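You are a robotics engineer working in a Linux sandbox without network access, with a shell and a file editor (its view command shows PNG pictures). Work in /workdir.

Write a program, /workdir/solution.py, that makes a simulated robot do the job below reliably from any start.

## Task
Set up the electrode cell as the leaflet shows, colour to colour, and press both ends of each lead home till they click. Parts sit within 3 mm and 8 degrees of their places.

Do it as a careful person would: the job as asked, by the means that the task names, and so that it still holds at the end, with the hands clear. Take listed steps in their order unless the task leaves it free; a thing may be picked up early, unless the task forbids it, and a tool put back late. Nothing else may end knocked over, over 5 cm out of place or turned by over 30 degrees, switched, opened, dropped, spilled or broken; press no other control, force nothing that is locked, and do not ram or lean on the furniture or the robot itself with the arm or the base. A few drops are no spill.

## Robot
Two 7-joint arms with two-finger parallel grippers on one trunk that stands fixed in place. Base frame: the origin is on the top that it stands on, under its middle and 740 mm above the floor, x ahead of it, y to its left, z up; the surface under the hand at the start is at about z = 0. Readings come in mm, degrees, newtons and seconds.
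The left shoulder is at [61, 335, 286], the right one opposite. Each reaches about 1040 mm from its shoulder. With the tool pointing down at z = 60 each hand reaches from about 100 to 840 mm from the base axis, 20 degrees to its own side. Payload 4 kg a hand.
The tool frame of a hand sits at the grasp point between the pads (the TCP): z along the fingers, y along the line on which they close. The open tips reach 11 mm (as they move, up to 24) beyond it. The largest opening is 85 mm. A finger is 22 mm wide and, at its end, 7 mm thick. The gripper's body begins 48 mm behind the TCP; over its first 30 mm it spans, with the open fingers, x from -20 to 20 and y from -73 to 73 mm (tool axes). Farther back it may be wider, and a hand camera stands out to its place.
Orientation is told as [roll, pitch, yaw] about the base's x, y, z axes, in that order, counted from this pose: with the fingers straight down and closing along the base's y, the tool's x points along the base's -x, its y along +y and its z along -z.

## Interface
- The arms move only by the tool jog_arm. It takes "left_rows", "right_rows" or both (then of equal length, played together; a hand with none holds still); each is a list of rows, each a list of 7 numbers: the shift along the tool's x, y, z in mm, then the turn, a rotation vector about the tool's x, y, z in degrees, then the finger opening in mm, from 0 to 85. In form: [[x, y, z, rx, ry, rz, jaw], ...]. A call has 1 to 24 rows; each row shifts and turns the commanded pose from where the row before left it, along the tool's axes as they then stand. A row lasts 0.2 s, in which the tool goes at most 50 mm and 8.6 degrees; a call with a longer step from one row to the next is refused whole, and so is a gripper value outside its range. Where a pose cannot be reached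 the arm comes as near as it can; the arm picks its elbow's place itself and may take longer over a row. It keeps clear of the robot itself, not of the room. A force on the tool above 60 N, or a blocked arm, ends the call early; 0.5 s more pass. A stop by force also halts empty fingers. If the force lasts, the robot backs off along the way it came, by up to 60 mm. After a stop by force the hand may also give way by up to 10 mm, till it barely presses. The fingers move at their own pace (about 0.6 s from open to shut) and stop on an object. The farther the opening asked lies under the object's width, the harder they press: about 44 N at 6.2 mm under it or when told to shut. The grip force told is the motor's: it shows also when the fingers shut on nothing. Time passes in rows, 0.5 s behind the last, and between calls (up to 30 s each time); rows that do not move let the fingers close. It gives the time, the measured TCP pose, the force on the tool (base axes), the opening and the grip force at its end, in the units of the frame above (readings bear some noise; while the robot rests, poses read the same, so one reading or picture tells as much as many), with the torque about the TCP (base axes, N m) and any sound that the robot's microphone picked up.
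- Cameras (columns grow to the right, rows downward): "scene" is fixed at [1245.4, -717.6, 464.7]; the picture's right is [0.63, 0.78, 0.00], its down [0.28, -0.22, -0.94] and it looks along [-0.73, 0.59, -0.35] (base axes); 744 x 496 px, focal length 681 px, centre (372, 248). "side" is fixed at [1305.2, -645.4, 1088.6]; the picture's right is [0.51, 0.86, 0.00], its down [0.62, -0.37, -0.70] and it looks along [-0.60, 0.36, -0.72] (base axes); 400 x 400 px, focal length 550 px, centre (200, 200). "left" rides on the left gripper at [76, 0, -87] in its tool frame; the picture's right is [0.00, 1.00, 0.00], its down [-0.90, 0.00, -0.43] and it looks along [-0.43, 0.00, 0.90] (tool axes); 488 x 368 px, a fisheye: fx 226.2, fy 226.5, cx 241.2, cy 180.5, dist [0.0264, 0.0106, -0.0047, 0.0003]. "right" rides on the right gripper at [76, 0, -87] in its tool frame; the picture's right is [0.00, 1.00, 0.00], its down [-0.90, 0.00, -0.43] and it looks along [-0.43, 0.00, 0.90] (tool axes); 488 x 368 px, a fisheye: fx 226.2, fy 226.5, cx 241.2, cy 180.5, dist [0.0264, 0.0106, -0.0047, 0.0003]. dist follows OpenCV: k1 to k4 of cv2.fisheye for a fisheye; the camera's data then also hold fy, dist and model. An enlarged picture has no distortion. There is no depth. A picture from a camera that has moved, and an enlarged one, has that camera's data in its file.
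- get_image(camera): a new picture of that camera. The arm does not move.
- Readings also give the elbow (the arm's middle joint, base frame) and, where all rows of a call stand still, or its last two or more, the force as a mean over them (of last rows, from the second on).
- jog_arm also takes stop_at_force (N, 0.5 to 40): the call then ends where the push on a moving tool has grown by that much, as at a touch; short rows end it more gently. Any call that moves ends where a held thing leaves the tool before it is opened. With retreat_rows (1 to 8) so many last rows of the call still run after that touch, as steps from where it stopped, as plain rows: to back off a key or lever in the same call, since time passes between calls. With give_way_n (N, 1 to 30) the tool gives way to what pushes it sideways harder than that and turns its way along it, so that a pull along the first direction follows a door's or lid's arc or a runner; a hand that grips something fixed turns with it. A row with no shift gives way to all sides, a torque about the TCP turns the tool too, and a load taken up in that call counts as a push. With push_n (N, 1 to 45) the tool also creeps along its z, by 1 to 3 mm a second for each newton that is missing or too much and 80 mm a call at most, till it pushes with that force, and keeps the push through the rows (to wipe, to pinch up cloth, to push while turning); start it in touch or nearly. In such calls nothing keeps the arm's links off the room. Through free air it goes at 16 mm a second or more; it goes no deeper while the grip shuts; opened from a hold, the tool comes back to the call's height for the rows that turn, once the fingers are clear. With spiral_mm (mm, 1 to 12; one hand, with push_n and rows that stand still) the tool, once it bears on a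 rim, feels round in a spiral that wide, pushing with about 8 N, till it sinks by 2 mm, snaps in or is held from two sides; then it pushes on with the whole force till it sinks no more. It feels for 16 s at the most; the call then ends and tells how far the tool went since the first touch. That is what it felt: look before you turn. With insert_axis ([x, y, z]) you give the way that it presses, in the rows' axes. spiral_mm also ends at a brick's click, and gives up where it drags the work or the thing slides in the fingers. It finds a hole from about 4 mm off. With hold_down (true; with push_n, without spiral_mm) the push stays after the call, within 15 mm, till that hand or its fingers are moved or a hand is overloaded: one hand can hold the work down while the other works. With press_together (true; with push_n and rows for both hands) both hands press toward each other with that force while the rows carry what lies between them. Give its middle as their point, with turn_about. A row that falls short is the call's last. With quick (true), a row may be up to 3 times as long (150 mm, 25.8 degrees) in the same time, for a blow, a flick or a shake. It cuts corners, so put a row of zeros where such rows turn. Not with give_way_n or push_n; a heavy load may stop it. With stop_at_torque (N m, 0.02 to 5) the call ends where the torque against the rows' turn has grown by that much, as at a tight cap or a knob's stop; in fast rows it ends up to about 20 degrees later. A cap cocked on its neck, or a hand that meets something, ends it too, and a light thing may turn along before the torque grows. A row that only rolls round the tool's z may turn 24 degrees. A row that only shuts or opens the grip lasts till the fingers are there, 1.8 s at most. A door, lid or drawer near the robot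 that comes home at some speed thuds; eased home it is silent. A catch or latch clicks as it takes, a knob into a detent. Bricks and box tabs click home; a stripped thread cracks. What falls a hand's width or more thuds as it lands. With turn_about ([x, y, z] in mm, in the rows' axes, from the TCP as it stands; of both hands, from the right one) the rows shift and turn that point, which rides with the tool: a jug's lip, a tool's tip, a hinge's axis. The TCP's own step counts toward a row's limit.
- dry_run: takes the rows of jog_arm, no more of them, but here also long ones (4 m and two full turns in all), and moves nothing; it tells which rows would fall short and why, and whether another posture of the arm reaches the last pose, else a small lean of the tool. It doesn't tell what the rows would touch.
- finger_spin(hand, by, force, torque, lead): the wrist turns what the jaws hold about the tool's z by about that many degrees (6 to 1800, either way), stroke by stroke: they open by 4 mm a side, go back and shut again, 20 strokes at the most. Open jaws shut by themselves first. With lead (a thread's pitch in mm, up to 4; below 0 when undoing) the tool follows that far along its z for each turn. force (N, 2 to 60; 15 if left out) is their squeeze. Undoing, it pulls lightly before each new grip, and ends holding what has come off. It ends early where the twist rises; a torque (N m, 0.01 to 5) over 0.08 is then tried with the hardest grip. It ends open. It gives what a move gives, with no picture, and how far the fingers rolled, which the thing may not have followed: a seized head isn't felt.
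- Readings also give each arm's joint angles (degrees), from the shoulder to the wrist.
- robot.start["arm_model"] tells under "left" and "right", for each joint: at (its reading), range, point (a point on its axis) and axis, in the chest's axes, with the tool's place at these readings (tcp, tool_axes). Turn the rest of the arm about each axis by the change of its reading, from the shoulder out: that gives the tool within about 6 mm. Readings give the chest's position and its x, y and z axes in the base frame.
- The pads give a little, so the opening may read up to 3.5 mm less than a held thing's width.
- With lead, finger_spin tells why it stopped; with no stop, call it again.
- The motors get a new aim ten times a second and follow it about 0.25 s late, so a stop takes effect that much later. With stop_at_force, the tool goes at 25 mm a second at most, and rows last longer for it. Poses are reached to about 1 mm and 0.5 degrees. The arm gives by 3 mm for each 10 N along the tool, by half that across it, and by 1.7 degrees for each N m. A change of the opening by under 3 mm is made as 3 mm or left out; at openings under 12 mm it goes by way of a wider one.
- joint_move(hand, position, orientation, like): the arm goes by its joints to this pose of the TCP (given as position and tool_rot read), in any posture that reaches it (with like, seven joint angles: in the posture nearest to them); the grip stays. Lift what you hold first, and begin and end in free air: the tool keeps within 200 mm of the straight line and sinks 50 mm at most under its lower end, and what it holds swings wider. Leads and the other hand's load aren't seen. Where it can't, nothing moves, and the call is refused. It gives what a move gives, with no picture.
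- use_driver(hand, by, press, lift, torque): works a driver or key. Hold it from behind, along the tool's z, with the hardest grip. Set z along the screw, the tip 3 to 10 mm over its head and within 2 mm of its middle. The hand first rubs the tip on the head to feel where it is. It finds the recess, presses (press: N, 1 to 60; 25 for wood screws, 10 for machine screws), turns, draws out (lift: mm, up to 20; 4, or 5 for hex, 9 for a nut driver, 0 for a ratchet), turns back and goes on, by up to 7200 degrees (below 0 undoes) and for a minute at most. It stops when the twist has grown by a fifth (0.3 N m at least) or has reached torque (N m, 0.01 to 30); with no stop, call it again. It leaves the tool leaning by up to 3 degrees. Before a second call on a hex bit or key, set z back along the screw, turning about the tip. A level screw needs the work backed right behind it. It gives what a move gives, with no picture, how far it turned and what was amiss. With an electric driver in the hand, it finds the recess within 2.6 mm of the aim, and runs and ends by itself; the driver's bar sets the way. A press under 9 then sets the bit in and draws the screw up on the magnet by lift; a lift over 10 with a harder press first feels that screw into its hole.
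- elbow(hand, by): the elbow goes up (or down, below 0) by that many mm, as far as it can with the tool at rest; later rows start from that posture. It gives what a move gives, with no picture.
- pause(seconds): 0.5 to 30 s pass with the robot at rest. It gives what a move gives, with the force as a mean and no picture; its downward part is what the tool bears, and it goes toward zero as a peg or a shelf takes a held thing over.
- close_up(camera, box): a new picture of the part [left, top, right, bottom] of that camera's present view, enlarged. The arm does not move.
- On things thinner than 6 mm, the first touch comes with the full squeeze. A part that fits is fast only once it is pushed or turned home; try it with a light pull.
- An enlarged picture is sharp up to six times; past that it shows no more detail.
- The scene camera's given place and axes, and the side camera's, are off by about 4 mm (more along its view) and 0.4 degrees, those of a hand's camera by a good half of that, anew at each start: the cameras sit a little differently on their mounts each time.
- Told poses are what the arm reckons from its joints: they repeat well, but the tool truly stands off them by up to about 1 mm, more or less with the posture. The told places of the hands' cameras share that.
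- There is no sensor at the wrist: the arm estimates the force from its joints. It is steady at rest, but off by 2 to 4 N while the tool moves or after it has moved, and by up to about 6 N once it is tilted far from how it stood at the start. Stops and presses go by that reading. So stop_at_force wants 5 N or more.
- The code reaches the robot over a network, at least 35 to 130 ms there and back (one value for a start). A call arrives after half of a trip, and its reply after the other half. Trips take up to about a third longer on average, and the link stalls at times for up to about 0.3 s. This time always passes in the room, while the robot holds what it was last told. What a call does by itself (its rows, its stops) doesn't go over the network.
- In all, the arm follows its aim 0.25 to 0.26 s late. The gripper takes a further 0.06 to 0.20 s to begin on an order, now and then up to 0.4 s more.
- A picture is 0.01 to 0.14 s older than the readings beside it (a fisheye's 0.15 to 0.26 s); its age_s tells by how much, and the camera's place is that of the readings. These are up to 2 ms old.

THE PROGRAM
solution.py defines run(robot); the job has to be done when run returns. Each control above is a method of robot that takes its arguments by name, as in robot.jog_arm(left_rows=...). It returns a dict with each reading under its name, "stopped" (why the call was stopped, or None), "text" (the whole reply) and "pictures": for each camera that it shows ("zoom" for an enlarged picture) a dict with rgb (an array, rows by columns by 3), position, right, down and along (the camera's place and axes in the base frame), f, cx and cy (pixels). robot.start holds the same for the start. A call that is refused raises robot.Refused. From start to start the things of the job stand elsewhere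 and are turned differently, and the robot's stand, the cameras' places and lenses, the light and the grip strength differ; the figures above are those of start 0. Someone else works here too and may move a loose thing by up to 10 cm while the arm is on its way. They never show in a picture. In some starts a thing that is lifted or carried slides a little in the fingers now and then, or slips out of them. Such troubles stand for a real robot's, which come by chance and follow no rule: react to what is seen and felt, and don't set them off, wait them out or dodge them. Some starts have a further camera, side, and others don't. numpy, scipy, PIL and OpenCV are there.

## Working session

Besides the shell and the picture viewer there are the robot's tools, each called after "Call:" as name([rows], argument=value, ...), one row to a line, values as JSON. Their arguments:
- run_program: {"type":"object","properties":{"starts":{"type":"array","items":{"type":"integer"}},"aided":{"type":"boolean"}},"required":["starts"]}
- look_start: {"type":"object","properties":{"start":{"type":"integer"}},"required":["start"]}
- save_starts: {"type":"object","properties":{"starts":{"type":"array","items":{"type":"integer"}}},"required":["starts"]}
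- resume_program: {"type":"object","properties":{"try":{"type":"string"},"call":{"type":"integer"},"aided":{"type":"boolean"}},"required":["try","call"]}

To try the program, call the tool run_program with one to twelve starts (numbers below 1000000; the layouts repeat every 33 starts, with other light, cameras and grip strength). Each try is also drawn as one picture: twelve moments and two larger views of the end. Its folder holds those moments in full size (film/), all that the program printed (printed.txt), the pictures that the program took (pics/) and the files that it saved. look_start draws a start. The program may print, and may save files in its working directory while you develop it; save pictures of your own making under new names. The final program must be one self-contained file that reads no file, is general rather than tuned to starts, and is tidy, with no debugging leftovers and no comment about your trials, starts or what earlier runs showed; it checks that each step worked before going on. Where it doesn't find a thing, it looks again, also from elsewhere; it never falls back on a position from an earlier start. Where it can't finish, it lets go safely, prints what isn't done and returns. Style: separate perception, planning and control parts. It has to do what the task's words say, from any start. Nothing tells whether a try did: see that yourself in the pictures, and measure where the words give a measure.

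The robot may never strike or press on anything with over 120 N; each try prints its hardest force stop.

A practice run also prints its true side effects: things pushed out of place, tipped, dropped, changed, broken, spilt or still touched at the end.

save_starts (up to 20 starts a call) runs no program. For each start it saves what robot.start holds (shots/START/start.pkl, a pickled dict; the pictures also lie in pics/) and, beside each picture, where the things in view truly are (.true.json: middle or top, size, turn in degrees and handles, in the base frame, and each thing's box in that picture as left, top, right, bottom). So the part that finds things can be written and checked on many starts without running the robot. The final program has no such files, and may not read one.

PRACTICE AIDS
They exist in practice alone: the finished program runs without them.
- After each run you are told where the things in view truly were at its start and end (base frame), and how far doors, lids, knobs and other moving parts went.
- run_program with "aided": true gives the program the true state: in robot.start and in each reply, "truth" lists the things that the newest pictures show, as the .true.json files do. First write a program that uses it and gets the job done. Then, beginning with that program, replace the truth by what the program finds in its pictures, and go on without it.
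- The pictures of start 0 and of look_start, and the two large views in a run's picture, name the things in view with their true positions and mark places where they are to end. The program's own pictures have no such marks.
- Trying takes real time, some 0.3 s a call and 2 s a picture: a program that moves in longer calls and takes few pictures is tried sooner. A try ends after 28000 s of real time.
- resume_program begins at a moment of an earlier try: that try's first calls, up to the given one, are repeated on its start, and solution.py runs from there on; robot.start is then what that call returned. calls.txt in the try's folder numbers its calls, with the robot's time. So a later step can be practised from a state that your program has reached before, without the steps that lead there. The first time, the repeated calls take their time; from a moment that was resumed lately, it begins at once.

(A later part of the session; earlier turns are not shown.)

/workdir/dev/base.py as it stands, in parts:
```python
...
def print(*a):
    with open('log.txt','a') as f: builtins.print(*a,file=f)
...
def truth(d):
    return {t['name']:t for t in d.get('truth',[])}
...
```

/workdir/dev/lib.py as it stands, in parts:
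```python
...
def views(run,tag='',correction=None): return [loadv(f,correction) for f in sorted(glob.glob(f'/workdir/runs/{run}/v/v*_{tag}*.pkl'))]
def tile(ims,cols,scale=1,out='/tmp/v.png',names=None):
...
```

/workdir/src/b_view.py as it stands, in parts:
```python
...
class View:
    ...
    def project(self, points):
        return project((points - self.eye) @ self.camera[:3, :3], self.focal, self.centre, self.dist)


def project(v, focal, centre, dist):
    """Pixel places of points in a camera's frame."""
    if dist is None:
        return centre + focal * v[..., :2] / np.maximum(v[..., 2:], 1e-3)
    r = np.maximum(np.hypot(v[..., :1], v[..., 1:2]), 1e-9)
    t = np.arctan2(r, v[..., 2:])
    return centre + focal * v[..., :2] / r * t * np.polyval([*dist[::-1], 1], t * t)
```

```bash
cd /workdir; cat src/d_motion.py src/f_hand.py
```

```text
# ======================================================================================
# Planning
# ======================================================================================

class Arm:
    """Kinematics of one arm."""

    UPPER, FORE, WRIST = 421.0, 314.0, 310.0
    SWIVELS = np.array([0.0, -22, 22, -45, 45, -70, 70])

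    def __init__(self, model, chest):
        self.limits = np.radians(model["range"])
        self.limits[3, 0] = np.radians(12)                # never quite stretched
        self.axes = unit(model["axis"]) @ chest[:3, :3].T
        self.points = carry(chest, model["point"])
        self.tool = chest @ pose(model["tcp"], np.array(model["tool_axes"]).T)
        self.tool, self.points, self.axes = self.forward(-np.radians(model["at"]))
        self.shoulder = np.r_[self.points[0, :2], self.points[1, 2]]
        self.base = frame(Z, np.cross(self.axes[1], Z))
        self.signs = np.sign([a @ self.base[:, 2 - i % 2] for i, a in enumerate(self.axes)])

    def forward(self, q):
        """Tool pose, and a point and the direction of each joint's axis."""
        turns = turn(self.axes, np.degrees(q))
        joints = pose(self.points - (turns @ self.points[..., None])[..., 0], turns)
        T, points, axes = np.eye(4), [], []
        for i in range(7):
            T = T @ joints[..., i, :, :]
            points.append(carry(T, self.points[i]))
            axes.append(T[..., :3, :3] @ self.axes[i])
        return T @ self.tool, np.stack(points, -2), np.stack(axes, -2)

    def solve(self, T, q, rounds=4):
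        """The joint angles nearest to q that reach T, and by how much they miss it."""
        for _ in range(rounds):
            now, points, axes = self.forward(q)
            error = np.r_[(origin(T) - origin(now)) / 300, np.radians(rotvec(T[:3, :3] @ now[:3, :3].T))]
            J = np.c_[np.cross(axes, origin(now) - points) / 300, axes].T
            step = J.T @ np.linalg.solve(J @ J.T + 3e-4 * np.eye(6), error)
            q = q + step * min(1.0, 0.3 / max(abs(step).max(), 1e-9))
        return q, 300 * norm(error)

    def slack(self, q):
        """Degrees from each joint to its nearer end."""
        return np.degrees(np.minimum(q - self.limits[:, 0], self.limits[:, 1] - q))

    def follow(self, q, path, slack=3.0):
        """The joint angles along a path of poses, or None if the arm can't follow it."""
        slack = np.minimum(slack, self.slack(q) - 0.5)
        track = []
        for T in path:
            q, miss = self.solve(T, q, 3)
            if miss > 3 or (self.slack(q) < slack).any():
                return None
            track.append(q)
        return np.array(track)

    def postures(self, T):
        """Joint angles for each swivel of the elbow and either bend of the wrist; the elbows."""
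        reach = (origin(T) - self.WRIST * axis(T, 2) - self.shoulder)[..., None, :] @ self.base
        length = norm(reach)[..., None]
        u = reach / length
        along = np.minimum((length ** 2 + self.UPPER ** 2 - self.FORE ** 2) / (2 * length), self.UPPER - 1e-3)
        up = unit(Z - u * u[..., 2:])
        swivel = np.radians(self.SWIVELS)[:, None]
        out = up * np.cos(swivel) + np.cross(u, up) * np.sin(swivel)
        elbow = u * along + out * np.sqrt(self.UPPER ** 2 - along ** 2)
        upper, fore = unit(elbow), unit(reach - elbow)
        hinge = unit(np.cross(out, u)) * self.signs[3]
        a1 = np.degrees(np.arctan2(upper[..., 1], upper[..., 0]))
        a2, a4 = angle(upper, Z), angle(upper, fore) * self.signs[3]
        R = turn(Z, a1) @ turn(Y, a2)
        hinge = (hinge[..., None, :] @ R)[..., 0, :]
        a3 = np.degrees(np.arctan2(-hinge[..., 0], hinge[..., 1]))
        R = R @ turn(Z, a3) @ turn(Y, a4)
        back = abs(a3) > 110                              # the same place with the shoulder leaning back
        a1, a2, a3 = a1 + 180 * back, np.where(back, -a2, a2), a3 + 180 * back
        W = R.swapaxes(-1, -2) @ self.base.T @ T[..., None, :3, :3] @ self.tool[:3, :3].T @ self.base
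        a5 = np.degrees(np.arctan2(W[..., 1, 2], W[..., 0, 2]))
        a6 = np.degrees(np.arccos(np.clip(W[..., 2, 2], -1, 1)))
        a7 = np.degrees(np.arctan2(W[..., 2, 1], -W[..., 2, 0]))
        q = np.concatenate([np.stack([a1, a2, a3, a4, a5, a6, a7], -1),
                            np.stack([a1, a2, a3, a4, a5 + 180, -a6, a7 + 180], -1)], -2)
        return np.radians((q * self.signs + 180) % 360 - 180), elbow @ self.base.T + self.shoulder

    def links(self, elbow, wrist):
        """Spheres round the upper arm and the forearm."""
        s = np.linspace(0, 1, 6)[:-1, None]
        elbow, wrist = elbow[..., None, :], wrist[..., None, :]
        parts = np.broadcast_arrays(elbow + 0.7 * s * (self.shoulder - elbow), elbow + (s + 0.1) * (wrist - elbow))
        return np.concatenate(parts, -2), 65.0

    def spheres(self, q):
        T, points, _ = self.forward(q)
        return self.links(points[..., 3, :], origin(T) - self.WRIST * axis(T, 2))

    def best_postures(self, stations, world):
        """For rows of poses, each to be passed in one posture: its joint angles and its cost."""
        q, elbow = self.postures(stations)
        slack = self.slack(q).min(1)
        wrist = origin(stations) - self.WRIST * axis(stations, 2)
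        room = np.tile(world.clearance(*self.links(elbow, wrist[..., None, :])).min(1), 2)
        cost = (np.exp(-np.maximum(slack, 0) / 12).sum(-1) * 3 + np.tile(abs(self.SWIVELS), 2) / 45
                + (abs(q[:, 0, :, 4]) / 2.5) ** 4 + np.exp(-np.maximum(room, 0) / 25))
        cost[(slack.min(-1) < 6) | (room < 0) | (np.ptp(q, axis=1).max(-1) > 1.2)] = np.inf
        best, rows = cost.argmin(1), np.arange(len(q))
        return q[rows, 0, best], cost[rows, best]


def hand_spheres(opening, load=None):
    """Spheres that cover gripper, camera, wrist and what is held: centres (tool frame), radii."""
    face, tip = opening / 2, tip_reach(opening)
    knuckle, corner = (face + 7.5, tip - 44.5), (face + 25.5, tip - 51)
    crank = np.array([55.2, -63.5]) + opening / 85 * np.array([6.9, -23.8])
    rows = []
    for start, end, count, xs, radius in [
            ((face + 3.5, tip - 3.5), (face + 3.5, tip - 34), 6, (-7.5, 0, 7.5), 3.5),
            ((face + 9.5, tip - 10.5), (face + 9.5, tip - 38), 5, (-3, 3), 4.2),
            (knuckle, corner, 3, (-7, 7), 9), (corner, crank, 4, (-6, 6), 11),
            (crank, (30.6, -83.5), 2, (0,), 17), (knuckle, (13.2, -77.5), 3, (-12, 12), 10)]:
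        for y, z in np.linspace(start, end, count):
            rows += [(x, side * y, z, radius) for x in xs for side in (-1, 1)]
    rows += [(0, y, -82, 25) for y in (-20, 20)] + [(0, 0, z, 49) for z in (-122, -150)]
    rows += [(0, 0, z, 58) for z in (-190, -230, -270, -310)]
    rows += [(-41, y, z, 20) for y in (-7, 7) for z in (-99, -113)] + [(79, 0, -102, 27), (52, 0, -115, 22)]
    rows = np.array(rows) if load is None else np.r_[rows, load]
    return rows[:, :3], rows[:, 3]


class Obstacles:
    """The table top and a list of solids: (pose, half sizes, whether it is a cylinder about z)."""

    def __init__(self, solids):
        self.solids = solids

    def distance(self, points, within=130.0):
        flat = points.reshape(-1, 3)
        distance = flat[:, 2].copy()
        x, y, z = np.ascontiguousarray(flat.T)
        for T, half, is_round in self.solids:
            (cx, cy, cz), (ex, ey, ez) = origin(T), abs(T[:3, :3]) @ half + within
            near = np.flatnonzero((abs(x - cx) < ex) & (abs(y - cy) < ey) & (abs(z - cz) < ez))
            local = abs((flat[near] - origin(T)) @ T[:3, :3])
            if is_round:
                a = b = np.hypot(local[:, 0], local[:, 1]) - half[0]
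            else:
                a, b = local[:, 0] - half[0], local[:, 1] - half[1]
            c = local[:, 2] - half[2]
            outside = np.maximum(a, 0) ** 2 + np.maximum(c, 0) ** 2 + (0 if is_round else np.maximum(b, 0) ** 2)
            inside = np.minimum(np.maximum(np.maximum(a, b), c), 0)
            distance[near] = np.minimum(distance[near], np.sqrt(outside) + inside)
        return distance.reshape(points.shape[:-1])

    def clearance(self, centres, radii):
        return (self.distance(centres, np.max(radii) + 40) - radii).min(-1)

    def room(self, tools, spheres):
        """How far the hand keeps from everything at these poses."""
        return self.clearance(carry(tools, spheres[0]), spheres[1])

    def in_sight(self, eyes, target, spare=18.0):
        """Whether nothing stands between the eyes and a target, its near surroundings aside."""
        reach = norm(eyes - target)[..., None, None]
        steps = spare + np.linspace(0, 1, 24)[:, None] ** 1.5 * (reach - spare)
        return self.clearance(target + unit(eyes - target)[..., None, :] * steps, 7.0) > 0


def swing(A, B, s, long_way):
    """Rotations between those of two poses: the tool's z swings over while it rolls evenly."""
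    hinge, degrees = unit(np.cross(axis(A, 2), axis(B, 2))), angle(axis(A, 2), axis(B, 2))
    rest = (turn(hinge, degrees) @ A[:3, :3]).T @ B[:3, :3]
    roll = np.degrees(np.arctan2(rest[1, 0], rest[0, 0]))
    roll -= 360 * np.sign(roll) * long_way
    return turn(hinge, s * degrees) @ A[:3, :3] @ turn(Z, s * roll), degrees + abs(roll)


def raised(T, height):
    return shifted(T, Z * max(0.0, height - T[2, 3]))


def plan_route(arm, world, spheres, start, q, stations, posture):
    """Ways to the first of the stations, from where the arm can go on through the others.

    Each way is a list of legs: (poses, None) for rows, (pose, joint angles) for a joint move.
    """
    goal = stations[0]
    onward = np.concatenate([[goal]] + [straight(a, b) for a, b in zip(stations, stations[1:])])
    need = np.minimum(12.0, world.room(np.array([start, goal]), spheres) - 1)
    lowest = min(start[2, 3], goal[2, 3])
    heights = [lowest] + [h for h in (110, 160, 200, 240, 290, 350, 420, 480) if h > lowest + 15]

    def clear(tools, track=None):
        from_ends = norm(origin(tools)[:, None] - origin(np.array([start, goal])))
        wanted = np.minimum(12.0, (need + 0.15 * from_ends).min(1))
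        return ((world.room(tools, spheres) >= wanted).all()
                and (track is None or world.clearance(*arm.spheres(track)).min() > -8))

    def vertical(A, B):
        return straight(A, B, 20) if gap(A, B)[0] > 1e-6 else np.zeros((0, 4, 4))

    for long_way in (False, True):
        tries = 0
        for height in heights:
            A, B = raised(start, height), raised(goal, height)
            count = int(np.ceil(max(1, gap(A, B)[0] / 21, swing(A, B, 1.0, long_way)[1] / 4)))
            s = np.arange(1, count + 1) / count
            across = pose(origin(A) + s[:, None] * (origin(B) - origin(A)), swing(A, B, s, long_way)[0])
            legs = [vertical(start, A), across, vertical(B, goal)]
            if tries < 2 and clear(np.concatenate(legs)):
                tries += 1
                rows = np.concatenate([leg[::-2][::-1] for leg in legs])
                track = arm.follow(q, np.concatenate([rows, onward]))
                if track is not None and world.clearance(*arm.spheres(track)).min() > -8:
                    yield [(rows, None)]
                    break
    for height in heights:
        A, B = raised(start, height), raised(goal, height)
        up, down = vertical(start, A), vertical(B, goal)
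        rise, sink = arm.follow(q, [start, *up]), arm.follow(arm.solve(goal, posture)[0], [goal, *vertical(goal, B)])
        if rise is None or sink is None:
            continue
        track = np.linspace(rise[-1], sink[-1], 49)
        tools = arm.forward(track)[0]
        if clear(np.concatenate([up, tools[1:-1], down]), track):
            chord = np.linspace(origin(A), origin(B), 49)
            wide = norm(origin(tools) - chord).max() > 140 or tools[:, 2, 3].min() < min(A[2, 3], B[2, 3]) - 35
            hops = [(tools[i], track[i]) for i in (16, 32) if wide] + [(B, sink[-1])]
            yield [(up, None), *hops, (down, None)]


def plan_view(arm, world, q, target, distance, steepness=(90, 75, 60), avoid=(), toward=None, spare=18.0):
    """Hand poses and postures to see a target from, best first, and not along the ways to avoid."""
    bearing, elevation, roll = grid(np.arange(0, 360, 30), steepness, np.arange(0, 360, 30))
    way = heading(bearing, elevation)
    cost = abs(elevation - steepness[0]) / 25
    keep = world.in_sight(target + way * distance, target, spare) & ((elevation < 90) | (bearing == 0))
    for other in avoid:
        keep &= angle(way, other) > 28
    if toward is not None:
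        keep &= angle(way, toward) < 65
        cost += angle(way, toward) / 20
    way, roll, cost = way[keep], roll[keep], cost[keep]
    R = frame(-way, X) @ turn(Z, roll) @ turn(Y, 17.0 if distance < 300 else 3.0)
    tools = pose(target + way * distance - R @ origin(CAMERA), R)
    room = world.room(tools, hand_spheres(85))
    tools, cost = tools[room > 14], cost[room > 14]
    if not len(tools):
        return []
    postures, strain = arm.best_postures(tools[:, None], world)
    cost += strain + abs(postures - q).max(-1) * 1.2
    return [(tools[i], postures[i]) for i in np.argsort(cost)[:4] if np.isfinite(cost[i])]


# ======================================================================================
# Control
# ======================================================================================

DOWN = np.diag([-1.0, 1.0, -1.0])       # the tool's axes at roll = pitch = yaw = 0


class Link:
    """The robot, with its newest reply and readings."""

    def __init__(self, robot):
        self.robot, self.reply, self.readings = robot, robot.start, dict(robot.start)

    def call(self, control, **arguments):
        try:
            self.reply = getattr(self.robot, control)(**arguments)
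        except self.robot.Refused as refusal:
            raise Trouble(f"{control} was refused: {refusal}") from None
        self.readings.update(self.reply)
        return self.reply


class Hand:
    """One arm with its gripper and camera."""

    def __init__(self, link, name):
        start = link.robot.start
        self.link, self.name = link, name
        self.arm = Arm(start["arm_model"][name], pose(start["chest position"], np.array(start["chest axes"]).T))
        self.lens = start["pictures"][name]
        self.correction = np.eye(4)     # from the camera's told place to its true one
        self.aim = self.pose            # the commanded pose
        self.jaw = min(self.opening, 85.0)
        self.load = None                # spheres round what is held

    def reading(self, what):
        return self.link.readings[f"{self.name}_{what}"]

    @property
    def pose(self):
        R = Rotation.from_euler("xyz", self.reading("tool_rot"), degrees=True).as_matrix()
        return pose(self.reading("position"), R @ DOWN)

    @property
    def joints(self):
        return np.radians(self.reading("joint angles"))

    @property
    def opening(self):
        return self.reading("opening")

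    def spheres(self):
        return hand_spheres(self.opening, self.load)

    def solids(self):
        """This arm as an obstacle for the other."""
        tool, points, _ = self.arm.forward(self.joints)
        chain = [points[1], points[3], points[5], origin(tool)]
        return [(pose((a + b) / 2, frame(b - a, [0.3, 0.9, 0.1])), np.array([r, r, norm(b - a) / 2 + 40]), True)
                for a, b, r in zip(chain, chain[1:], (60, 60, 95))]

    def jog(self, rows, **options):
        rows = [[float(v) for v in row] + [float(self.jaw)] for row in rows]
        return self.link.call("jog_arm", **{f"{self.name}_rows": rows}, **options)

    def follow(self, path, **options):
        """Go through these poses; tells whether the arm got to the last one."""
        for first in range(0, len(path), 24):
            poses = np.array([self.aim, *path[first:first + 24]])
            steps = invert(poses[:-1]) @ poses[1:]
            reply = self.jog(np.c_[origin(steps), rotvec(steps[:, :3, :3])], **options)
            if reply["stopped"] or "out of reach" in reply["text"]:
                self.aim = self.pose
                return False
            self.aim = poses[-1]
        return True

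    def go(self, goal, step=45.0, **options):
        return self.follow(straight(self.aim, goal, step), **options)

    def rest(self, seconds=0.5):
        self.link.call("pause", seconds=seconds)

    def grip(self, jaw):
        self.jaw = float(np.clip(jaw, 0, 85))
        self.jog([np.zeros(6)])

    def joint_move(self, goal, posture):
        angles = Rotation.from_matrix(goal[:3, :3] @ DOWN).as_euler("xyz", degrees=True)
        reply = self.link.call("joint_move", hand=self.name, position=origin(goal).tolist(),
                               orientation=angles.tolist(), like=np.degrees(posture).tolist())
        arrived = not reply["stopped"] and max(gap(self.pose, goal)) < 6
        self.aim = goal if arrived else self.pose
        return arrived

    def travel(self, world, stations, posture):
        """Go clear of everything to the first of the stations."""
        for _ in range(3):
            start, spheres = self.aim, self.spheres()
            for legs in plan_route(self.arm, world, spheres, start, self.joints, stations, posture):
                try:
                    if all(self.follow(T) if like is None else self.joint_move(T, like) for T, like in legs):
                        return
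                except Trouble:
                    pass
                if self.link.reply["stopped"]:
                    raise Trouble("the arm was stopped on its way")
                if gap(start, self.aim)[0] > 0:
                    break
            else:
                break
        raise Trouble(f"the {self.name} hand finds no way")

    def view(self, picture):
        return View(picture, self.correction, self.pose, self.opening)

    def wide_picture(self):
        return self.view(self.link.call("get_image", camera=self.name)["pictures"][self.name])

    def picture(self, target, radius):
        """An enlarged picture of a ball round the target."""
        lens, v = self.lens, carry(invert(self.pose @ CAMERA), target)
        middle = project(v, np.array([lens["f"], lens["fy"]]), np.array([lens["cx"], lens["cy"]]), lens["dist"])
        half, size = lens["f"] * np.arctan(radius / norm(v)), np.array(lens["rgb"].shape[1::-1])
        middle = np.clip(middle, min(half, 60), size - min(half, 60))
        box = np.r_[np.maximum(middle - half, 0), np.minimum(middle + half, size)]
        reply = self.link.call("close_up", camera=self.name, box=[int(round(b)) for b in box])
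        return self.view(reply["pictures"]["zoom"])
```

```bash
cd /workdir; cat dev/dbg.py dev/s1.py dev/lib.py dev/mk.sh
```

```text
# ---- dev harness ----
import pickle, builtins, time, os
def log(*a):
    with open('log.txt','a') as f: builtins.print(*a,file=f)
TAG=['']; COUNT=[0]; TRUTH={}
_call=Link.call
def call(self,control,**kw):
    try: r=_call(self,control,**kw)
    except Trouble as e:
        log('  REFUSED',e); raise
    COUNT[0]+=1
    for t in r.get('truth',[]) or []: TRUTH[t['name']]=t
    extra=[x[:150] for x in r['text'].split('\n') if x and not x.startswith(('left_','right_','chest','clock','right joints','left joints'))] if control not in('get_image','close_up') else []
    h=kw.get('hand') or ('left' if 'left_rows' in kw else 'right')
    if control in('jog_arm','joint_move'):
        opts={k:(np.round(v,2).tolist() if k=='insert_axis' else v) for k,v in kw.items() if k not in('left_rows','right_rows','hand','position','orientation','like')}
        log(f"  #{COUNT[0]} t{r['clock']} {control[:5]} {h[0]}{len(kw.get(h+'_rows',[]))}",r[h+'_position'],np.round(r[h+'_tool_rot']).astype(int).tolist(),'q',np.round(r[h+'_joint angles']).astype(int).tolist(),'F',r[h+'_force'],'o',r[h+'_opening'],opts or '',extra or '')
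    return r
Link.call=call
def dump(self,picture,v):
    n=f"v{COUNT[0]:04d}_{TAG[0]}"
    os.makedirs('v',exist_ok=True)
    pic={k:x for k,x in picture.items() if k!='rgb'}; pic['png']=cv2.imencode('.png',picture['rgb'][...,::-1],[cv2.IMWRITE_PNG_COMPRESSION,1])[1]
    pickle.dump(dict(pic=pic,hand=self.name,tool=v.tool,opening=v.opening,correction=self.correction,truth=dict(TRUTH),clock=self.link.readings['clock']),open('v/'+n+'.pkl','wb'))
    v.name=n
_view=Hand.view
def view(self,picture):
    v=_view(self,picture); dump(self,picture,v); return v
Hand.view=view

def run(robot):
    link=Link(robot); hands={n:Hand(link,n) for n in('left','right')}
    for t in robot.start.get('truth',[]): TRUTH[t['name']]=t
    fixed=[(pose([60,s*330,165]),np.array([52,52,170.]),True) for s in(-1,1)]+[(pose([0,0,75]),np.array([75,75,75.]),True),(pose([0,0,500]),np.array([30,30,500.]),True)]
    side=np.sign(robot.start['pictures']['scene']['position'][1])
    fixed+=[(pose([500,-side*520,500]),np.array([1500,100,1000.]),False),(pose([-330,0,500]),np.array([100,1000,1000.]),False)]
    slab=[(pose([650,0,0]),np.array([500,600,270.]),False)]
    R,L=(hands['right'],hands['left']) if side<0 else (hands['left'],hands['right'])
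    for h in (L,R): h.go(raised(h.aim,380))
    W=Obstacles(fixed+slab+R.solids())
    c=pose([300,-side*270,500],DOWN@turn(Z,np.arange(0,360,30.))); c=c[W.room(c,hand_spheres(85))>20]; q,cost=L.arm.best_postures(c[:,None],W); i=np.argmin(cost+abs(q-L.joints).max(-1))
    L.travel(W,[c[i]],q[i])
    h,o=R,L
    for x in(180,520,860):
        t=np.array([x,side*140,0.])
        T,q=plan_view(h.arm,Obstacles(fixed+o.solids()),h.joints,t,520)[0]
        h.travel(Obstacles(fixed+slab+o.solids()),[T],q)
        h.rest(); TAG[0]='wide'; h.wide_picture(); TAG[0]='tile'; h.picture(t,280)
        if x==860:
            for s in(-1,1): TAG[0]='finger'; h.picture(carry(h.pose,[5,s*48,-8]),28)
            h.grip(26); h.rest(); TAG[0]='pads'; h.picture(carry(h.pose,[5,0,5]),30); h.grip(85)
    def tp(n): t=TRUTH[n]; return pose([*t['centre'][:2],0],turn(Z,t['yaw']))
    def world(skip=''):
        P,F,H=tp('potentiostat'),tp('leaflet'),tp('electrode holder')
        S=[(P@pose([0,0,17.5]),np.array([140,60,17.5]),False),(P@pose([70,0,42.5]),np.array([70,60,42.5]),False),(P@pose([-75,45,55]),np.array([4,4,56.]),True),
           (F@pose([0,-32,132],turn(X,-26)),np.array([212,8,150.]),False),(F@pose([0,60,130]),np.array([212,36,135.]),False),(H@pose([0,0,27]),np.array([88,35,27.]),False),(H@pose([0,0,70]),np.array([66,6,24.]),False),
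           (tp('glass cell')@pose([0,0,30]),np.array([28,28,30.]),True)]
        return Obstacles(fixed+S+L.solids())
    h=R; P=tp('potentiostat')
    jobs=[('ring',carry(P,[-75,10,47]),220,75,2,(90,75,60),None),('sockets',carry(P,[70,-61,48]),240,85,1,(40,55),carry(P,[0,-1,1])-origin(P))]
    for n,r,k in[('electrode holder',100,2),('glass cell',55,2),('cell lid',65,1),('stirring magnet',35,1)]+[(c+' '+e,45,2) for c in('red','green','blue') for e in('connector','plug')]:
        jobs.append((n,None,260 if r>90 else 200,r,k,(65,78,50) if k==2 else (90,75,60),None))
    for n,t,d,r,k,st,tw in jobs:
        av=[]
        for i in range(k):
            if n in TRUTH: t=np.array(TRUTH[n]['centre'])+(Z*45 if 'holder' in n else 0)
            if t is None: log('no truth',n); break
            W=world(); v=plan_view(h.arm,W,h.joints,t,d,st,av,tw,spare=55 if n in('electrode holder','glass cell') else 18)
            try:
                if not v: raise Trouble('no view')
                h.travel(W,[v[0][0]],v[0][1])
            except Trouble as e: log(n,e); continue
            h.rest(); TAG[0]=n.replace(' ','-'); p=h.picture(t,r); av.append(p.eye-t)
    log('cpu',time.process_time())
import pickle,glob,sys,time,os
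def src(*names):
    return ''.join(open(f).read() for f in sorted(glob.glob('/workdir/src/*.py')) if not names or os.path.basename(f)[0] in names)
exec(compile(src(),'SRC','exec'))
from PIL import Image
def loadv(f,correction=None):
    d=pickle.load(open(f,'rb')); p=d['pic']; p['rgb']=np.ascontiguousarray(cv2.imdecode(p['png'],1)[...,::-1])
    v=View(p,d['correction'] if correction is None else correction[d['hand']],d['tool'],d['opening']); v.truth=d['truth']; v.hand=d['hand']; v.name=os.path.basename(f)[:-4]; v.file=f; v.clock=d['clock']
    return v
def views(run,tag='',correction=None): return [loadv(f,correction) for f in sorted(glob.glob(f'/workdir/runs/{run}/v/v*_{tag}*.pkl'))]
def tile(ims,cols,scale=1,out='/tmp/v.png',names=None):
    ims=[(np.clip(i,0,1)*255).astype(np.uint8) if i.dtype!=np.uint8 else i for i in ims]
    ims=[np.dstack([i]*3) if i.ndim==2 else i for i in ims]
    ims=[cv2.resize(i,None,fx=scale,fy=scale,interpolation=cv2.INTER_AREA if scale<1 else cv2.INTER_CUBIC) if scale!=1 else i.copy() for i in ims]
    H=max(i.shape[0] for i in ims);W=max(i.shape[1] for i in ims); rows=(len(ims)+cols-1)//cols
    s=np.zeros((H*rows,W*cols,3),np.uint8)
    for k,i in enumerate(ims):
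        if names: cv2.putText(i,str(names[k]),(2,12),0,.42,(255,255,0))
        s[k//cols*H:k//cols*H+i.shape[0],k%cols*W:k%cols*W+i.shape[1]]=i
    Image.fromarray(s).save(out)
def dots(im,v,P,col=(0,255,255),r=1):
    for u in v.project(np.asarray(P,float).reshape(-1,3)):
        if np.all(np.abs(u)<5000): cv2.circle(im,tuple(((u-.5)*16).astype(int).tolist()),r*12,col,-1,cv2.LINE_AA,4)
    return im
if __name__=='__main__':
    V=[v for t in sys.argv[4:] or [''] for v in views(sys.argv[1],t)]
    tile([v.rgb for v in V],int(sys.argv[2]),float(sys.argv[3]),names=[v.name for v in V])
#!/bin/bash
cd /workdir; cat "$@" > solution.py
```

View /workdir/start0/pics/000_scene.png

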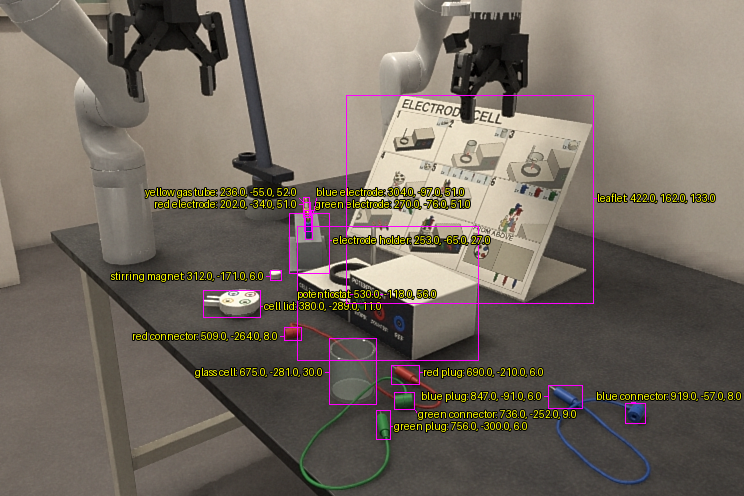

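```bash
cd /workdir; python3 dev/lib.py 019_start0 5 0.55; python3 - <<'E'
exec(open('/workdir/dev/lib.py').read().split("if __name__")[0])
for v in views('019_start0'): print(v.name,v.rgb.shape,v.focal.round(0),v.eye.round(0))
for k,t in v.truth.items(): print(k,t)
E
```

```text
v0006_wide (368, 488, 3) [226. 226.] [ 180. -142.  520.]
v0007_tile (488, 488, 3) [359. 359.] [ 180. -142.  520.]
v0010_wide (368, 488, 3) [226. 226.] [404. -75. 502.]
v0011_tile (488, 488, 3) [357. 357.] [404. -75. 502.]
v0014_wide (368, 488, 3) [226. 226.] [635. -12. 450.]
v0015_tile (488, 488, 3) [357. 357.] [635. -12. 450.]
v0016_finger (488, 488, 3) [742. 742.] [635. -12. 450.]
v0017_finger (488, 488, 3) [740. 740.] [635. -12. 450.]
v0020_pads (488, 488, 3) [883. 883.] [635. -12. 450.]
v0024_ring (488, 488, 3) [668. 668.] [ 455. -109.  267.]
v0027_ring (488, 488, 3) [668. 668.] [ 550. -164.  238.]
v0030_sockets (488, 488, 3) [642. 642.] [ 600. -364.  202.]
v0033_electrode-holder (488, 488, 3) [587. 587.] [ 348. -122.  307.]
v0036_electrode-holder (488, 488, 3) [587. 587.] [308.  28. 308.]
v0039_glass-cell (488, 488, 3) [842. 842.] [ 674. -199.  211.]
v0042_glass-cell (488, 488, 3) [843. 843.] [ 717. -356.  211.]
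v0045_cell-lid (488, 488, 3) [702. 702.] [ 430. -290.  204.]
v0048_stirring-magnet (488, 488, 3) [1356. 1356.] [ 357. -146.  200.]
v0051_red-connector (488, 488, 3) [1049. 1049.] [ 467. -193.  190.]
v0054_red-connector (488, 488, 3) [1047. 1047.] [ 581. -224.  190.]
v0057_red-plug (488, 488, 3) [1041. 1041.] [ 732. -286.  188.]
v0060_red-plug (488, 488, 3) [1039. 1039.] [ 617. -170.  188.]
v0063_green-connector (488, 488, 3) [1049. 1049.] [ 663. -212.  191.]
v0066_green-connector (488, 488, 3) [1040. 1040.] [ 694. -327.  190.]
v0069_green-plug (488, 488, 3) [1049. 1049.] [ 714. -376.  187.]
v0072_green-plug (488, 488, 3) [1046. 1046.] [ 683. -260.  188.]
v0075_blue-connector (488, 488, 3) [1042. 1042.] [ 846. -102.  190.]
v0078_blue-connector (488, 488, 3) [1039. 1039.] [808.   5. 162.]
v0081_blue-plug (488, 488, 3) [1042. 1042.] [ 805. -166.  187.]
v0084_blue-plug (488, 488, 3) [1040. 1040.] [775. -51. 188.]
glass cell {'name': 'glass cell', 'centre': [675.0, -281.0, 30.0], 'size': [56.0, 56.0, 60.0], 'yaw': 177.0, 'tilt': 0, 'foot_top_z': [0.0, 60.0]}
stirring magnet {'name': 'stirring magnet', 'centre': [312.0, -171.0, 6.0], 'size': [19.0, 19.0, 11.0], 'yaw': -155.0, 'tilt': 0, 'foot_top_z': [0.0, 11.0]}
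cell lid {'name': 'cell lid', 'centre': [380.0, -289.0, 11.0], 'size': [60.0, 84.0, 22.0], 'yaw': 134.0, 'tilt': 0, 'foot_top_z': [0.0, 22.0]}
green electrode {'name': 'green electrode', 'centre': [270.0, -76.0, 51.0], 'size': [12.0, 12.0, 82.0], 'yaw': -32.0, 'tilt': 0, 'foot_top_z': [10.0, 92.0]}
red electrode {'name': 'red electrode', 'centre': [202.0, -34.0, 51.0], 'size': [12.0, 12.0, 82.0], 'yaw': -32.0, 'tilt': 0, 'foot_top_z': [10.0, 92.0]}
blue electrode {'name': 'blue electrode', 'centre': [304.0, -97.0, 51.0], 'size': [12.0, 12.0, 82.0], 'yaw': -32.0, 'tilt': 0, 'foot_top_z': [10.0, 92.0]}
yellow gas tube {'name': 'yellow gas tube', 'centre': [236.0, -55.0, 52.0], 'size': [12.0, 12.0, 84.0], 'yaw': -32.0, 'tilt': 0, 'foot_top_z': [10.0, 94.0]}
green connector {'name': 'green connector', 'centre': [736.0, -252.0, 9.0], 'size': [22.0, 15.0, 21.0], 'yaw': 146.0, 'tilt': 84, 'foot_top_z': [0.0, 17.0]}
green plug {'name': 'green plug', 'centre': [756.0, -300.0, 6.0], 'size': [12.0, 12.0, 51.0], 'yaw': -123.0, 'tilt': 90, 'foot_top_z': [0.0, 12.0]}
red connector {'name': 'red connector', 'centre': [509.0, -264.0, 8.0], 'size': [22.0, 15.0, 21.0], 'yaw': 164.0, 'tilt': 90, 'foot_top_z': [0.0, 16.0]}
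red plug {'name': 'red plug', 'centre': [690.0, -210.0, 6.0], 'size': [12.0, 12.0, 51.0], 'yaw': -94.0, 'tilt': 90, 'foot_top_z': [0.0, 12.0]}
blue connector {'name': 'blue connector', 'centre': [919.0, -57.0, 8.0], 'size': [22.0, 15.0, 21.0], 'yaw': -164.0, 'tilt': 90, 'foot_top_z': [0.0, 16.0]}
blue plug {'name': 'blue plug', 'centre': [847.0, -91.0, 6.0], 'size': [12.0, 12.0, 51.0], 'yaw': 88.0, 'tilt': 90, 'foot_top_z': [0.0, 12.0]}
leaflet {'name': 'leaflet', 'centre': [422.0, 162.0, 133.0], 'size': [420.0, 193.0, 265.0], 'yaw': 5.0, 'tilt': 0, 'foot_top_z': [0.0, 265.0]}
potentiostat {'name': 'potentiostat', 'centre': [530.0, -118.0, 56.0], 'size': [280.0, 120.0, 111.0], 'yaw': 0.0, 'tilt': 0, 'foot_top_z': [0.0, 111.0]}
electrode holder {'name': 'electrode holder', 'centre': [253.0, -65.0, 27.0], 'size': [176.0, 70.0, 54.0], 'yaw': -32.0, 'tilt': 0, 'foot_top_z': [0.0, 54.0]}
red lead {'name': 'red lead', 'centre': [636.0, -234.0, 2.0], 'corners': [[489.0, -239.0, 3.0], [488.0, -251.0, 7.0], [758.0, -234.0, 2.0], [757.0, -212.0, 2.0]], 'top_z': 8.0}
green lead {'name': 'green lead', 'centre': [751.0, -338.0, 7.0], 'corners': [[700.0, -251.0, 20.0], [773.0, -414.0, 2.0], [816.0, -371.0, 2.0], [715.0, -235.0, 12.0]], 'top_z': 21.0}
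blue lead {'name': 'blue lead', 'centre': [920.0, -124.0, 4.0], 'corners': [[870.0, -112.0, 8.0], [960.0, -173.0, 2.0], [986.0, -148.0, 2.0], [908.0, -55.0, 8.0]], 'top_z': 11.0}
```

View /tmp/v.png

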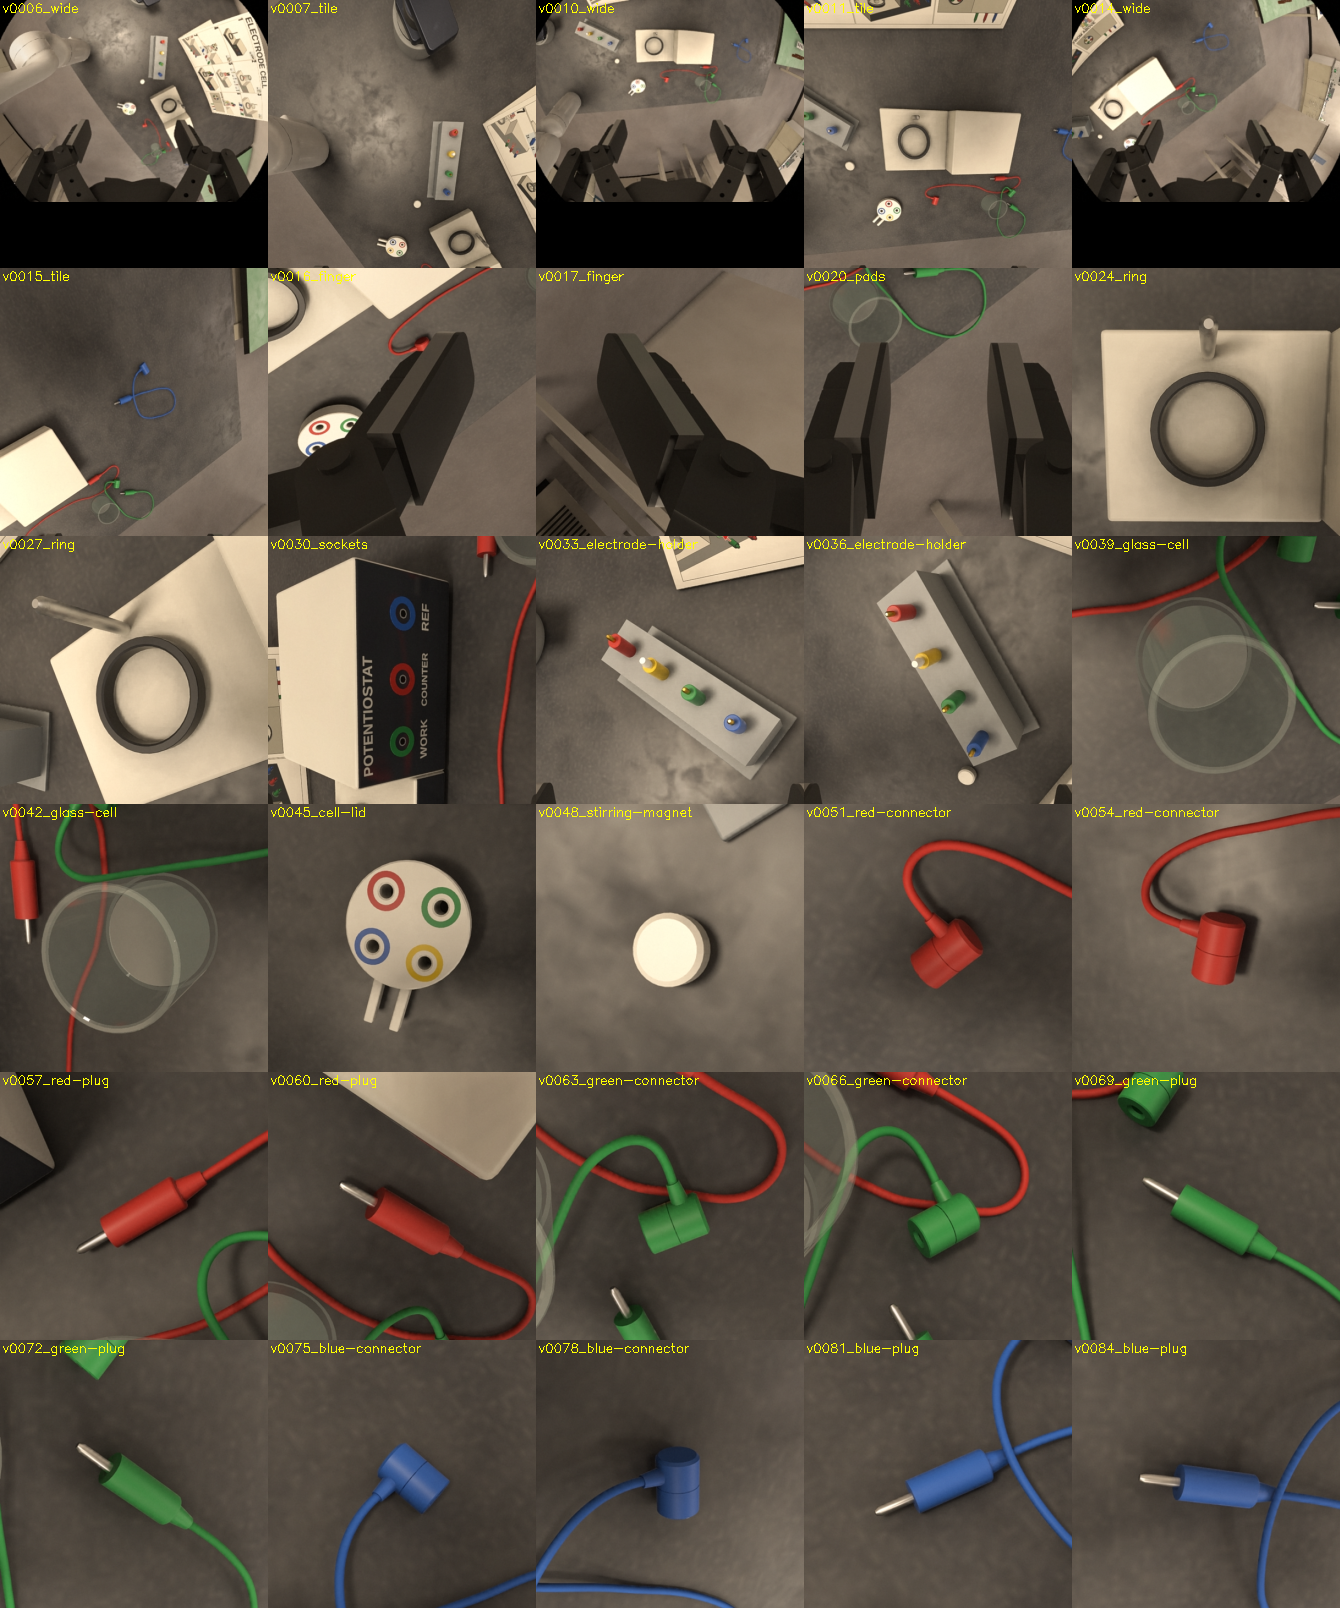

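```bash
cd /workdir; cat > dev/l.py <<'E'
exec(open('/workdir/dev/lib.py').read().split("if __name__")[0])
np.set_printoptions(precision=2,suppress=True,linewidth=200)
RUNS=[f'019_start{i}' for i in(0,2,3,7,9,11,12,14)]+[f'018_start{i}' for i in(1,10,17)]+['017_start8']
E
python3 - <<'E'
exec(open('/workdir/dev/l.py').read())
def hs(c):
    c=np.array(c,float); a=c[0]-(c[1]+c[2])/2; b=(c[1]-c[2])*.866
    return f"{np.degrees(np.arctan2(b,a)):4.0f}/{np.hypot(a,b)/c.max():.2f}/{c.max():3.0f}"
for r in RUNS:
    T=views(r,'tile'); px=np.concatenate([v.rgb[::4,::4].reshape(-1,3) for v in T]).astype(float)
    med=np.median(px/np.maximum(px.mean(1,keepdims=True),1),0)
    s=f"{r} {med} lum {np.percentile(px.mean(1),[20,50,97]).round()} "
    for c in('red','green','blue'):
        v=views(r,c+'-plug')[0]; u=v.project(np.array(v.truth[c+' plug']['centre'])).astype(int)
        s+=' '+hs(np.median(v.rgb[u[1]-8:u[1]+8,u[0]-8:u[0]+8].reshape(-1,3),0)/med)
    v=views(r,'electrode-h')[0]; t=np.array(v.truth['yellow gas tube']['centre']);t[2]=70; u=v.project(t).astype(int)
    s+=' '+hs(np.median(v.rgb[u[1]-4:u[1]+4,u[0]-4:u[0]+4].reshape(-1,3),0)/med)
    print(s)
ims=[];names=[]
for r in RUNS[:11]:
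    v=views(r,'pads')[0]; ims.append(np.clip(v.rgb.astype(float)*2,0,255).astype(np.uint8)); names.append(r+f' {v.opening}')
tile(ims,4,.7,names=names)
E
ls runs/007_start33 runs/008_start33; grep -i -h "someone\|moved" runs/00[78]_start33/*.txt | head
```

```text
019_start0 [1.12 1.   0.88] lum [ 68.  87. 212.]     3/0.71/158  132/0.52/146 -140/0.63/184   52/0.54/164
019_start2 [0.98 1.02 1.01] lum [ 81.  97. 215.]     2/0.67/220  133/0.49/158 -139/0.58/184   50/0.58/225
019_start3 [1.05 1.02 0.93] lum [ 76.  88. 221.]     3/0.65/169  132/0.52/139 -138/0.59/159   49/0.64/134
019_start7 [1.02 1.   0.98] lum [ 67.  81. 200.]     3/0.66/174  133/0.52/129 -139/0.58/178   49/0.56/186
019_start9 [1.01 1.01 0.98] lum [ 68.  83. 207.]     3/0.61/194  132/0.48/118 -139/0.56/188   49/0.65/189
019_start11 [0.96 0.99 1.05] lum [ 71.  93. 205.]     2/0.65/202  134/0.47/164 -141/0.57/199   51/0.63/229
019_start12 [1.04 1.01 0.94] lum [ 76.  96. 231.]     2/0.63/231  133/0.51/156 -139/0.56/186   50/0.63/158
019_start14 [1.02 1.01 0.97] lum [ 67.  85. 216.]     2/0.66/176  132/0.54/142 -140/0.58/209   51/0.63/203
018_start1 [1.03 1.   0.97] lum [ 67.  85. 219.]     2/0.67/123  134/0.55/129 -138/0.60/121   48/0.60/129
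018_start10 [1.03 0.99 0.98] lum [ 60.  74. 184.]     2/0.60/173  134/0.54/123 -139/0.55/167   50/0.67/143
018_start17 [1.03 1.01 0.95] lum [ 65.  89. 224.]     3/0.67/173  133/0.51/115 -138/0.59/136   48/0.55/143
runs/007_start33:
calls.txt
film
film.png
pics
printed.txt
solution.py

runs/008_start33:
calls.txt
film
film.png
log.txt
pics
printed.txt
solution.pyTraceback (most recent call last):
  File "<stdin>", line 12, in <module>
IndexError: list index out of range
```

View /tmp/v.png

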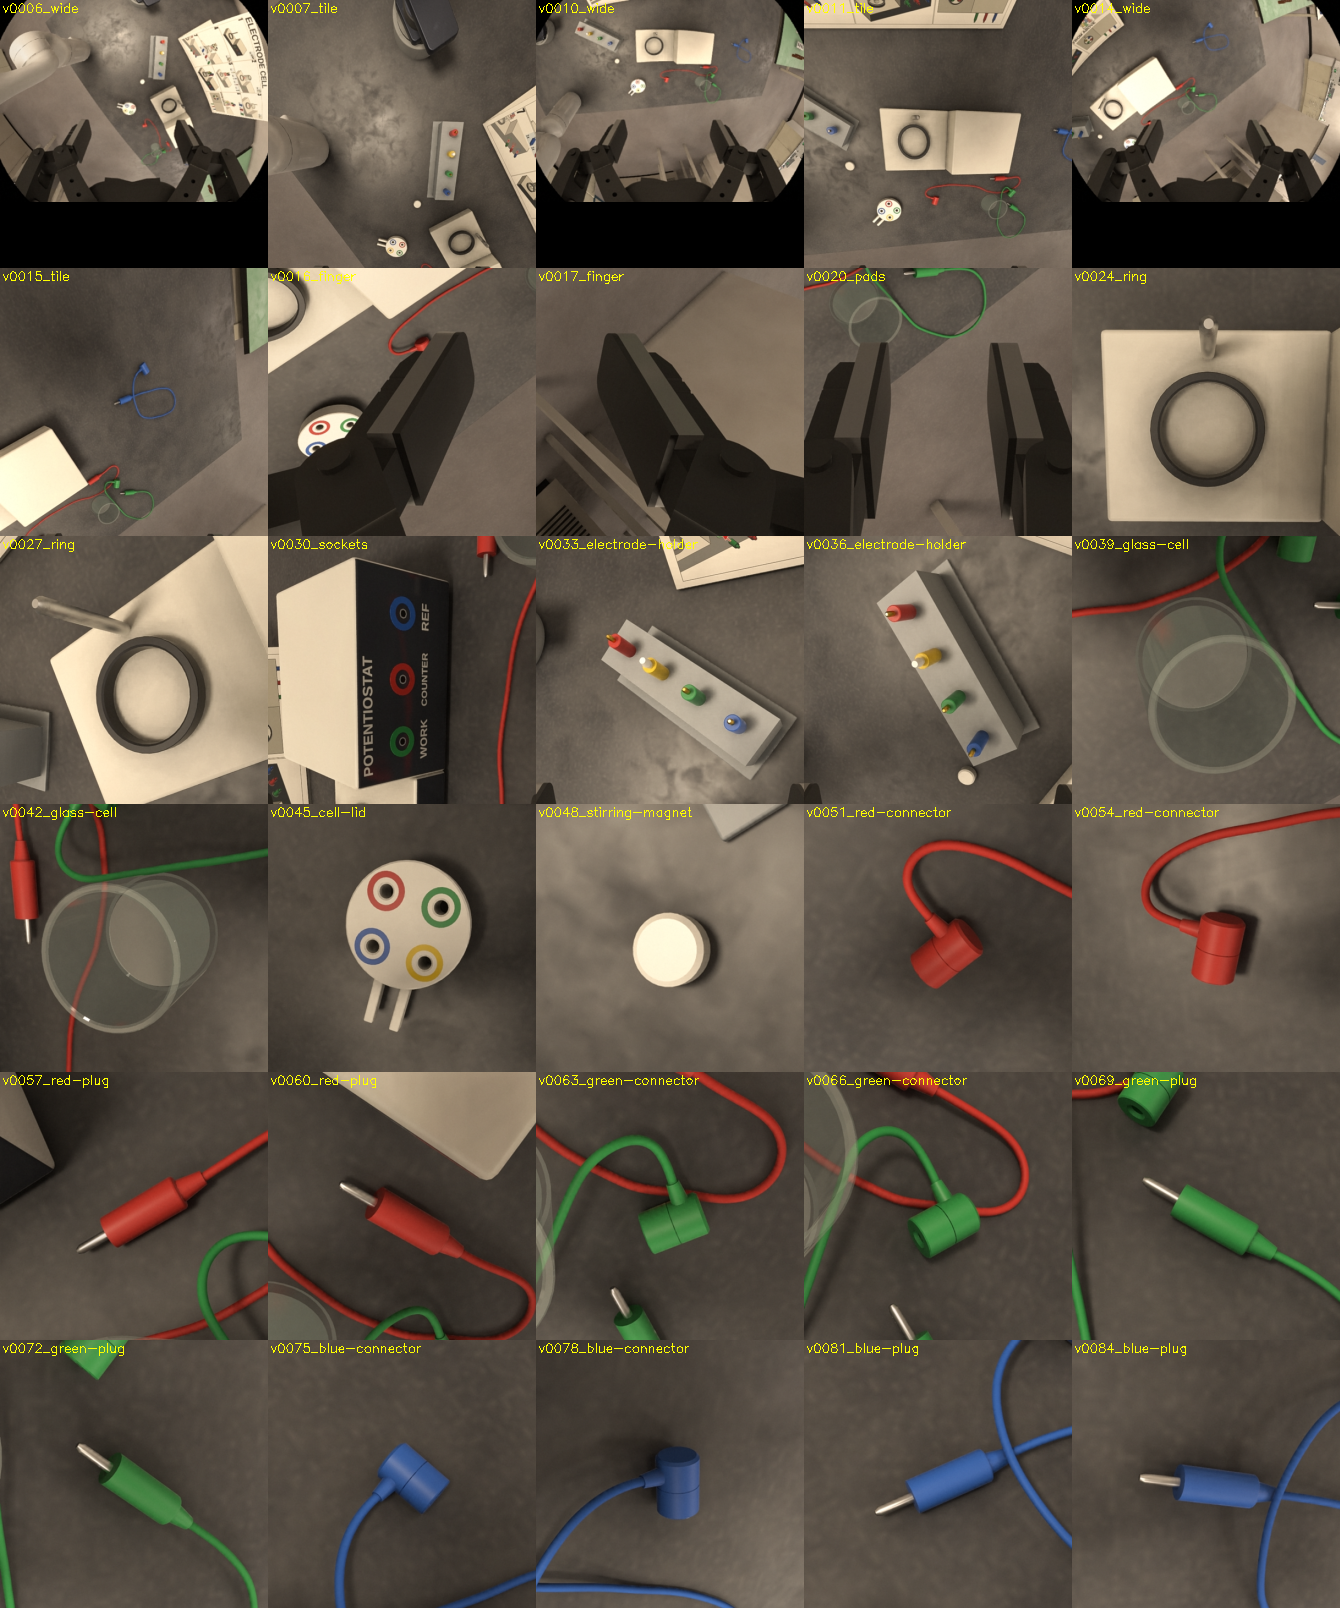

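```bash
cd /workdir; sed -i "s/+\['017_start8'\]//" dev/l.py; python3 - <<'E'
exec(open('/workdir/dev/l.py').read())
ims=[];names=[]
for r in RUNS[:11]:
    v=views(r,'pads')[0]; ims.append(np.clip(v.rgb.astype(float)*2,0,255).astype(np.uint8)); names.append(r+f' {v.opening}')
tile(ims,4,.62,names=names)
E
head -c 1500 runs/008_start33/log.txt; tail -5 runs/008_start33/printed.txt | cut -c1-300
```

```text
JM 0.0 [ 25.   7.   0. 121.   0.  52.  65.] [  7. -26. -56.  42.  26. -28. 207.] 11.2
11.2 right [329.9, -200.2, 200.5] [-0.2, 0.0, -90.2] F [1.7, 0.3, 0.9] T [0.04, 0.28, -0.04] o 85.1 0.0 None []
12.6 right [312.4, -171.2, 42.4] [0.1, -0.3, -89.9] F [-0.3, 0.5, 0.6] T [-0.01, 0.07, 0.0] o 28.5 0.1 None []
13.4 right [312.0, -170.9, 31.9] [-0.1, 0.2, -90.0] F [0.4, 0.3, 0.4] T [0.03, 0.15, -0.01] o 28.5 0.0 None []
15.1 right [312.0, -170.9, 31.8] [0.0, 0.2, -90.0] F [1.9, 0.2, 1.6] T [0.08, 0.37, 0.0] o 18.9 6.6 stopped in row 1 (right hand): the held thing left the tool; the commanded pose is now the measured one ['stopped in row 1 (right hand): the held thing left the tool; the commanded pose is now the measured one']
15.9 right [329.8, -209.5, 42.1] [0.0, 0.3, -90.0] F [1.8, -0.2, 1.3] T [0.02, 0.43, -0.05] o 18.9 16.3 None []
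17.3 right [329.8, -209.5, 41.9] [0.0, 0.2, -90.0] F [0.9, 0.0, 1.4] T [0.01, 0.31, -0.05] o 19.5 0.1 None []
DROP 16 17.5 19.5 7 [329.0, -210.0, 16.0] 1 [-5.  0.] 0 19.5
18.7 right [324.5, -210.4, 43.2] [0.0, 0.2, -90.0] F [1.4, 0.0, 0.7] T [0.06, 0.33, -0.01] o 27.5 0.1 None []
19.4 right [324.0, -210.1, 31.5] [0.0, -0.6, -90.0] F [0.0, -0.5, 1.8] T [0.21, 0.12, -0.02] o 27.5 0.0 None []
20.6 right [323.9, -210.4, 31.3] [0.0, -0.6, -90.0] F [1.3, 0.5, 2.1] T [0.01, 0.29, 0.01] o 18.9 18.2 None []
21.4 right [329.4, -210.5, 42.5] [0.0, 0.2, -90.1] F [0.8, 0.4, 1.5] T [0.0, 0.17, -0.13] o 18.9 18.3 None []
22.9 right [329.9, -210.3, 42.4] [0.0, 0.2
```

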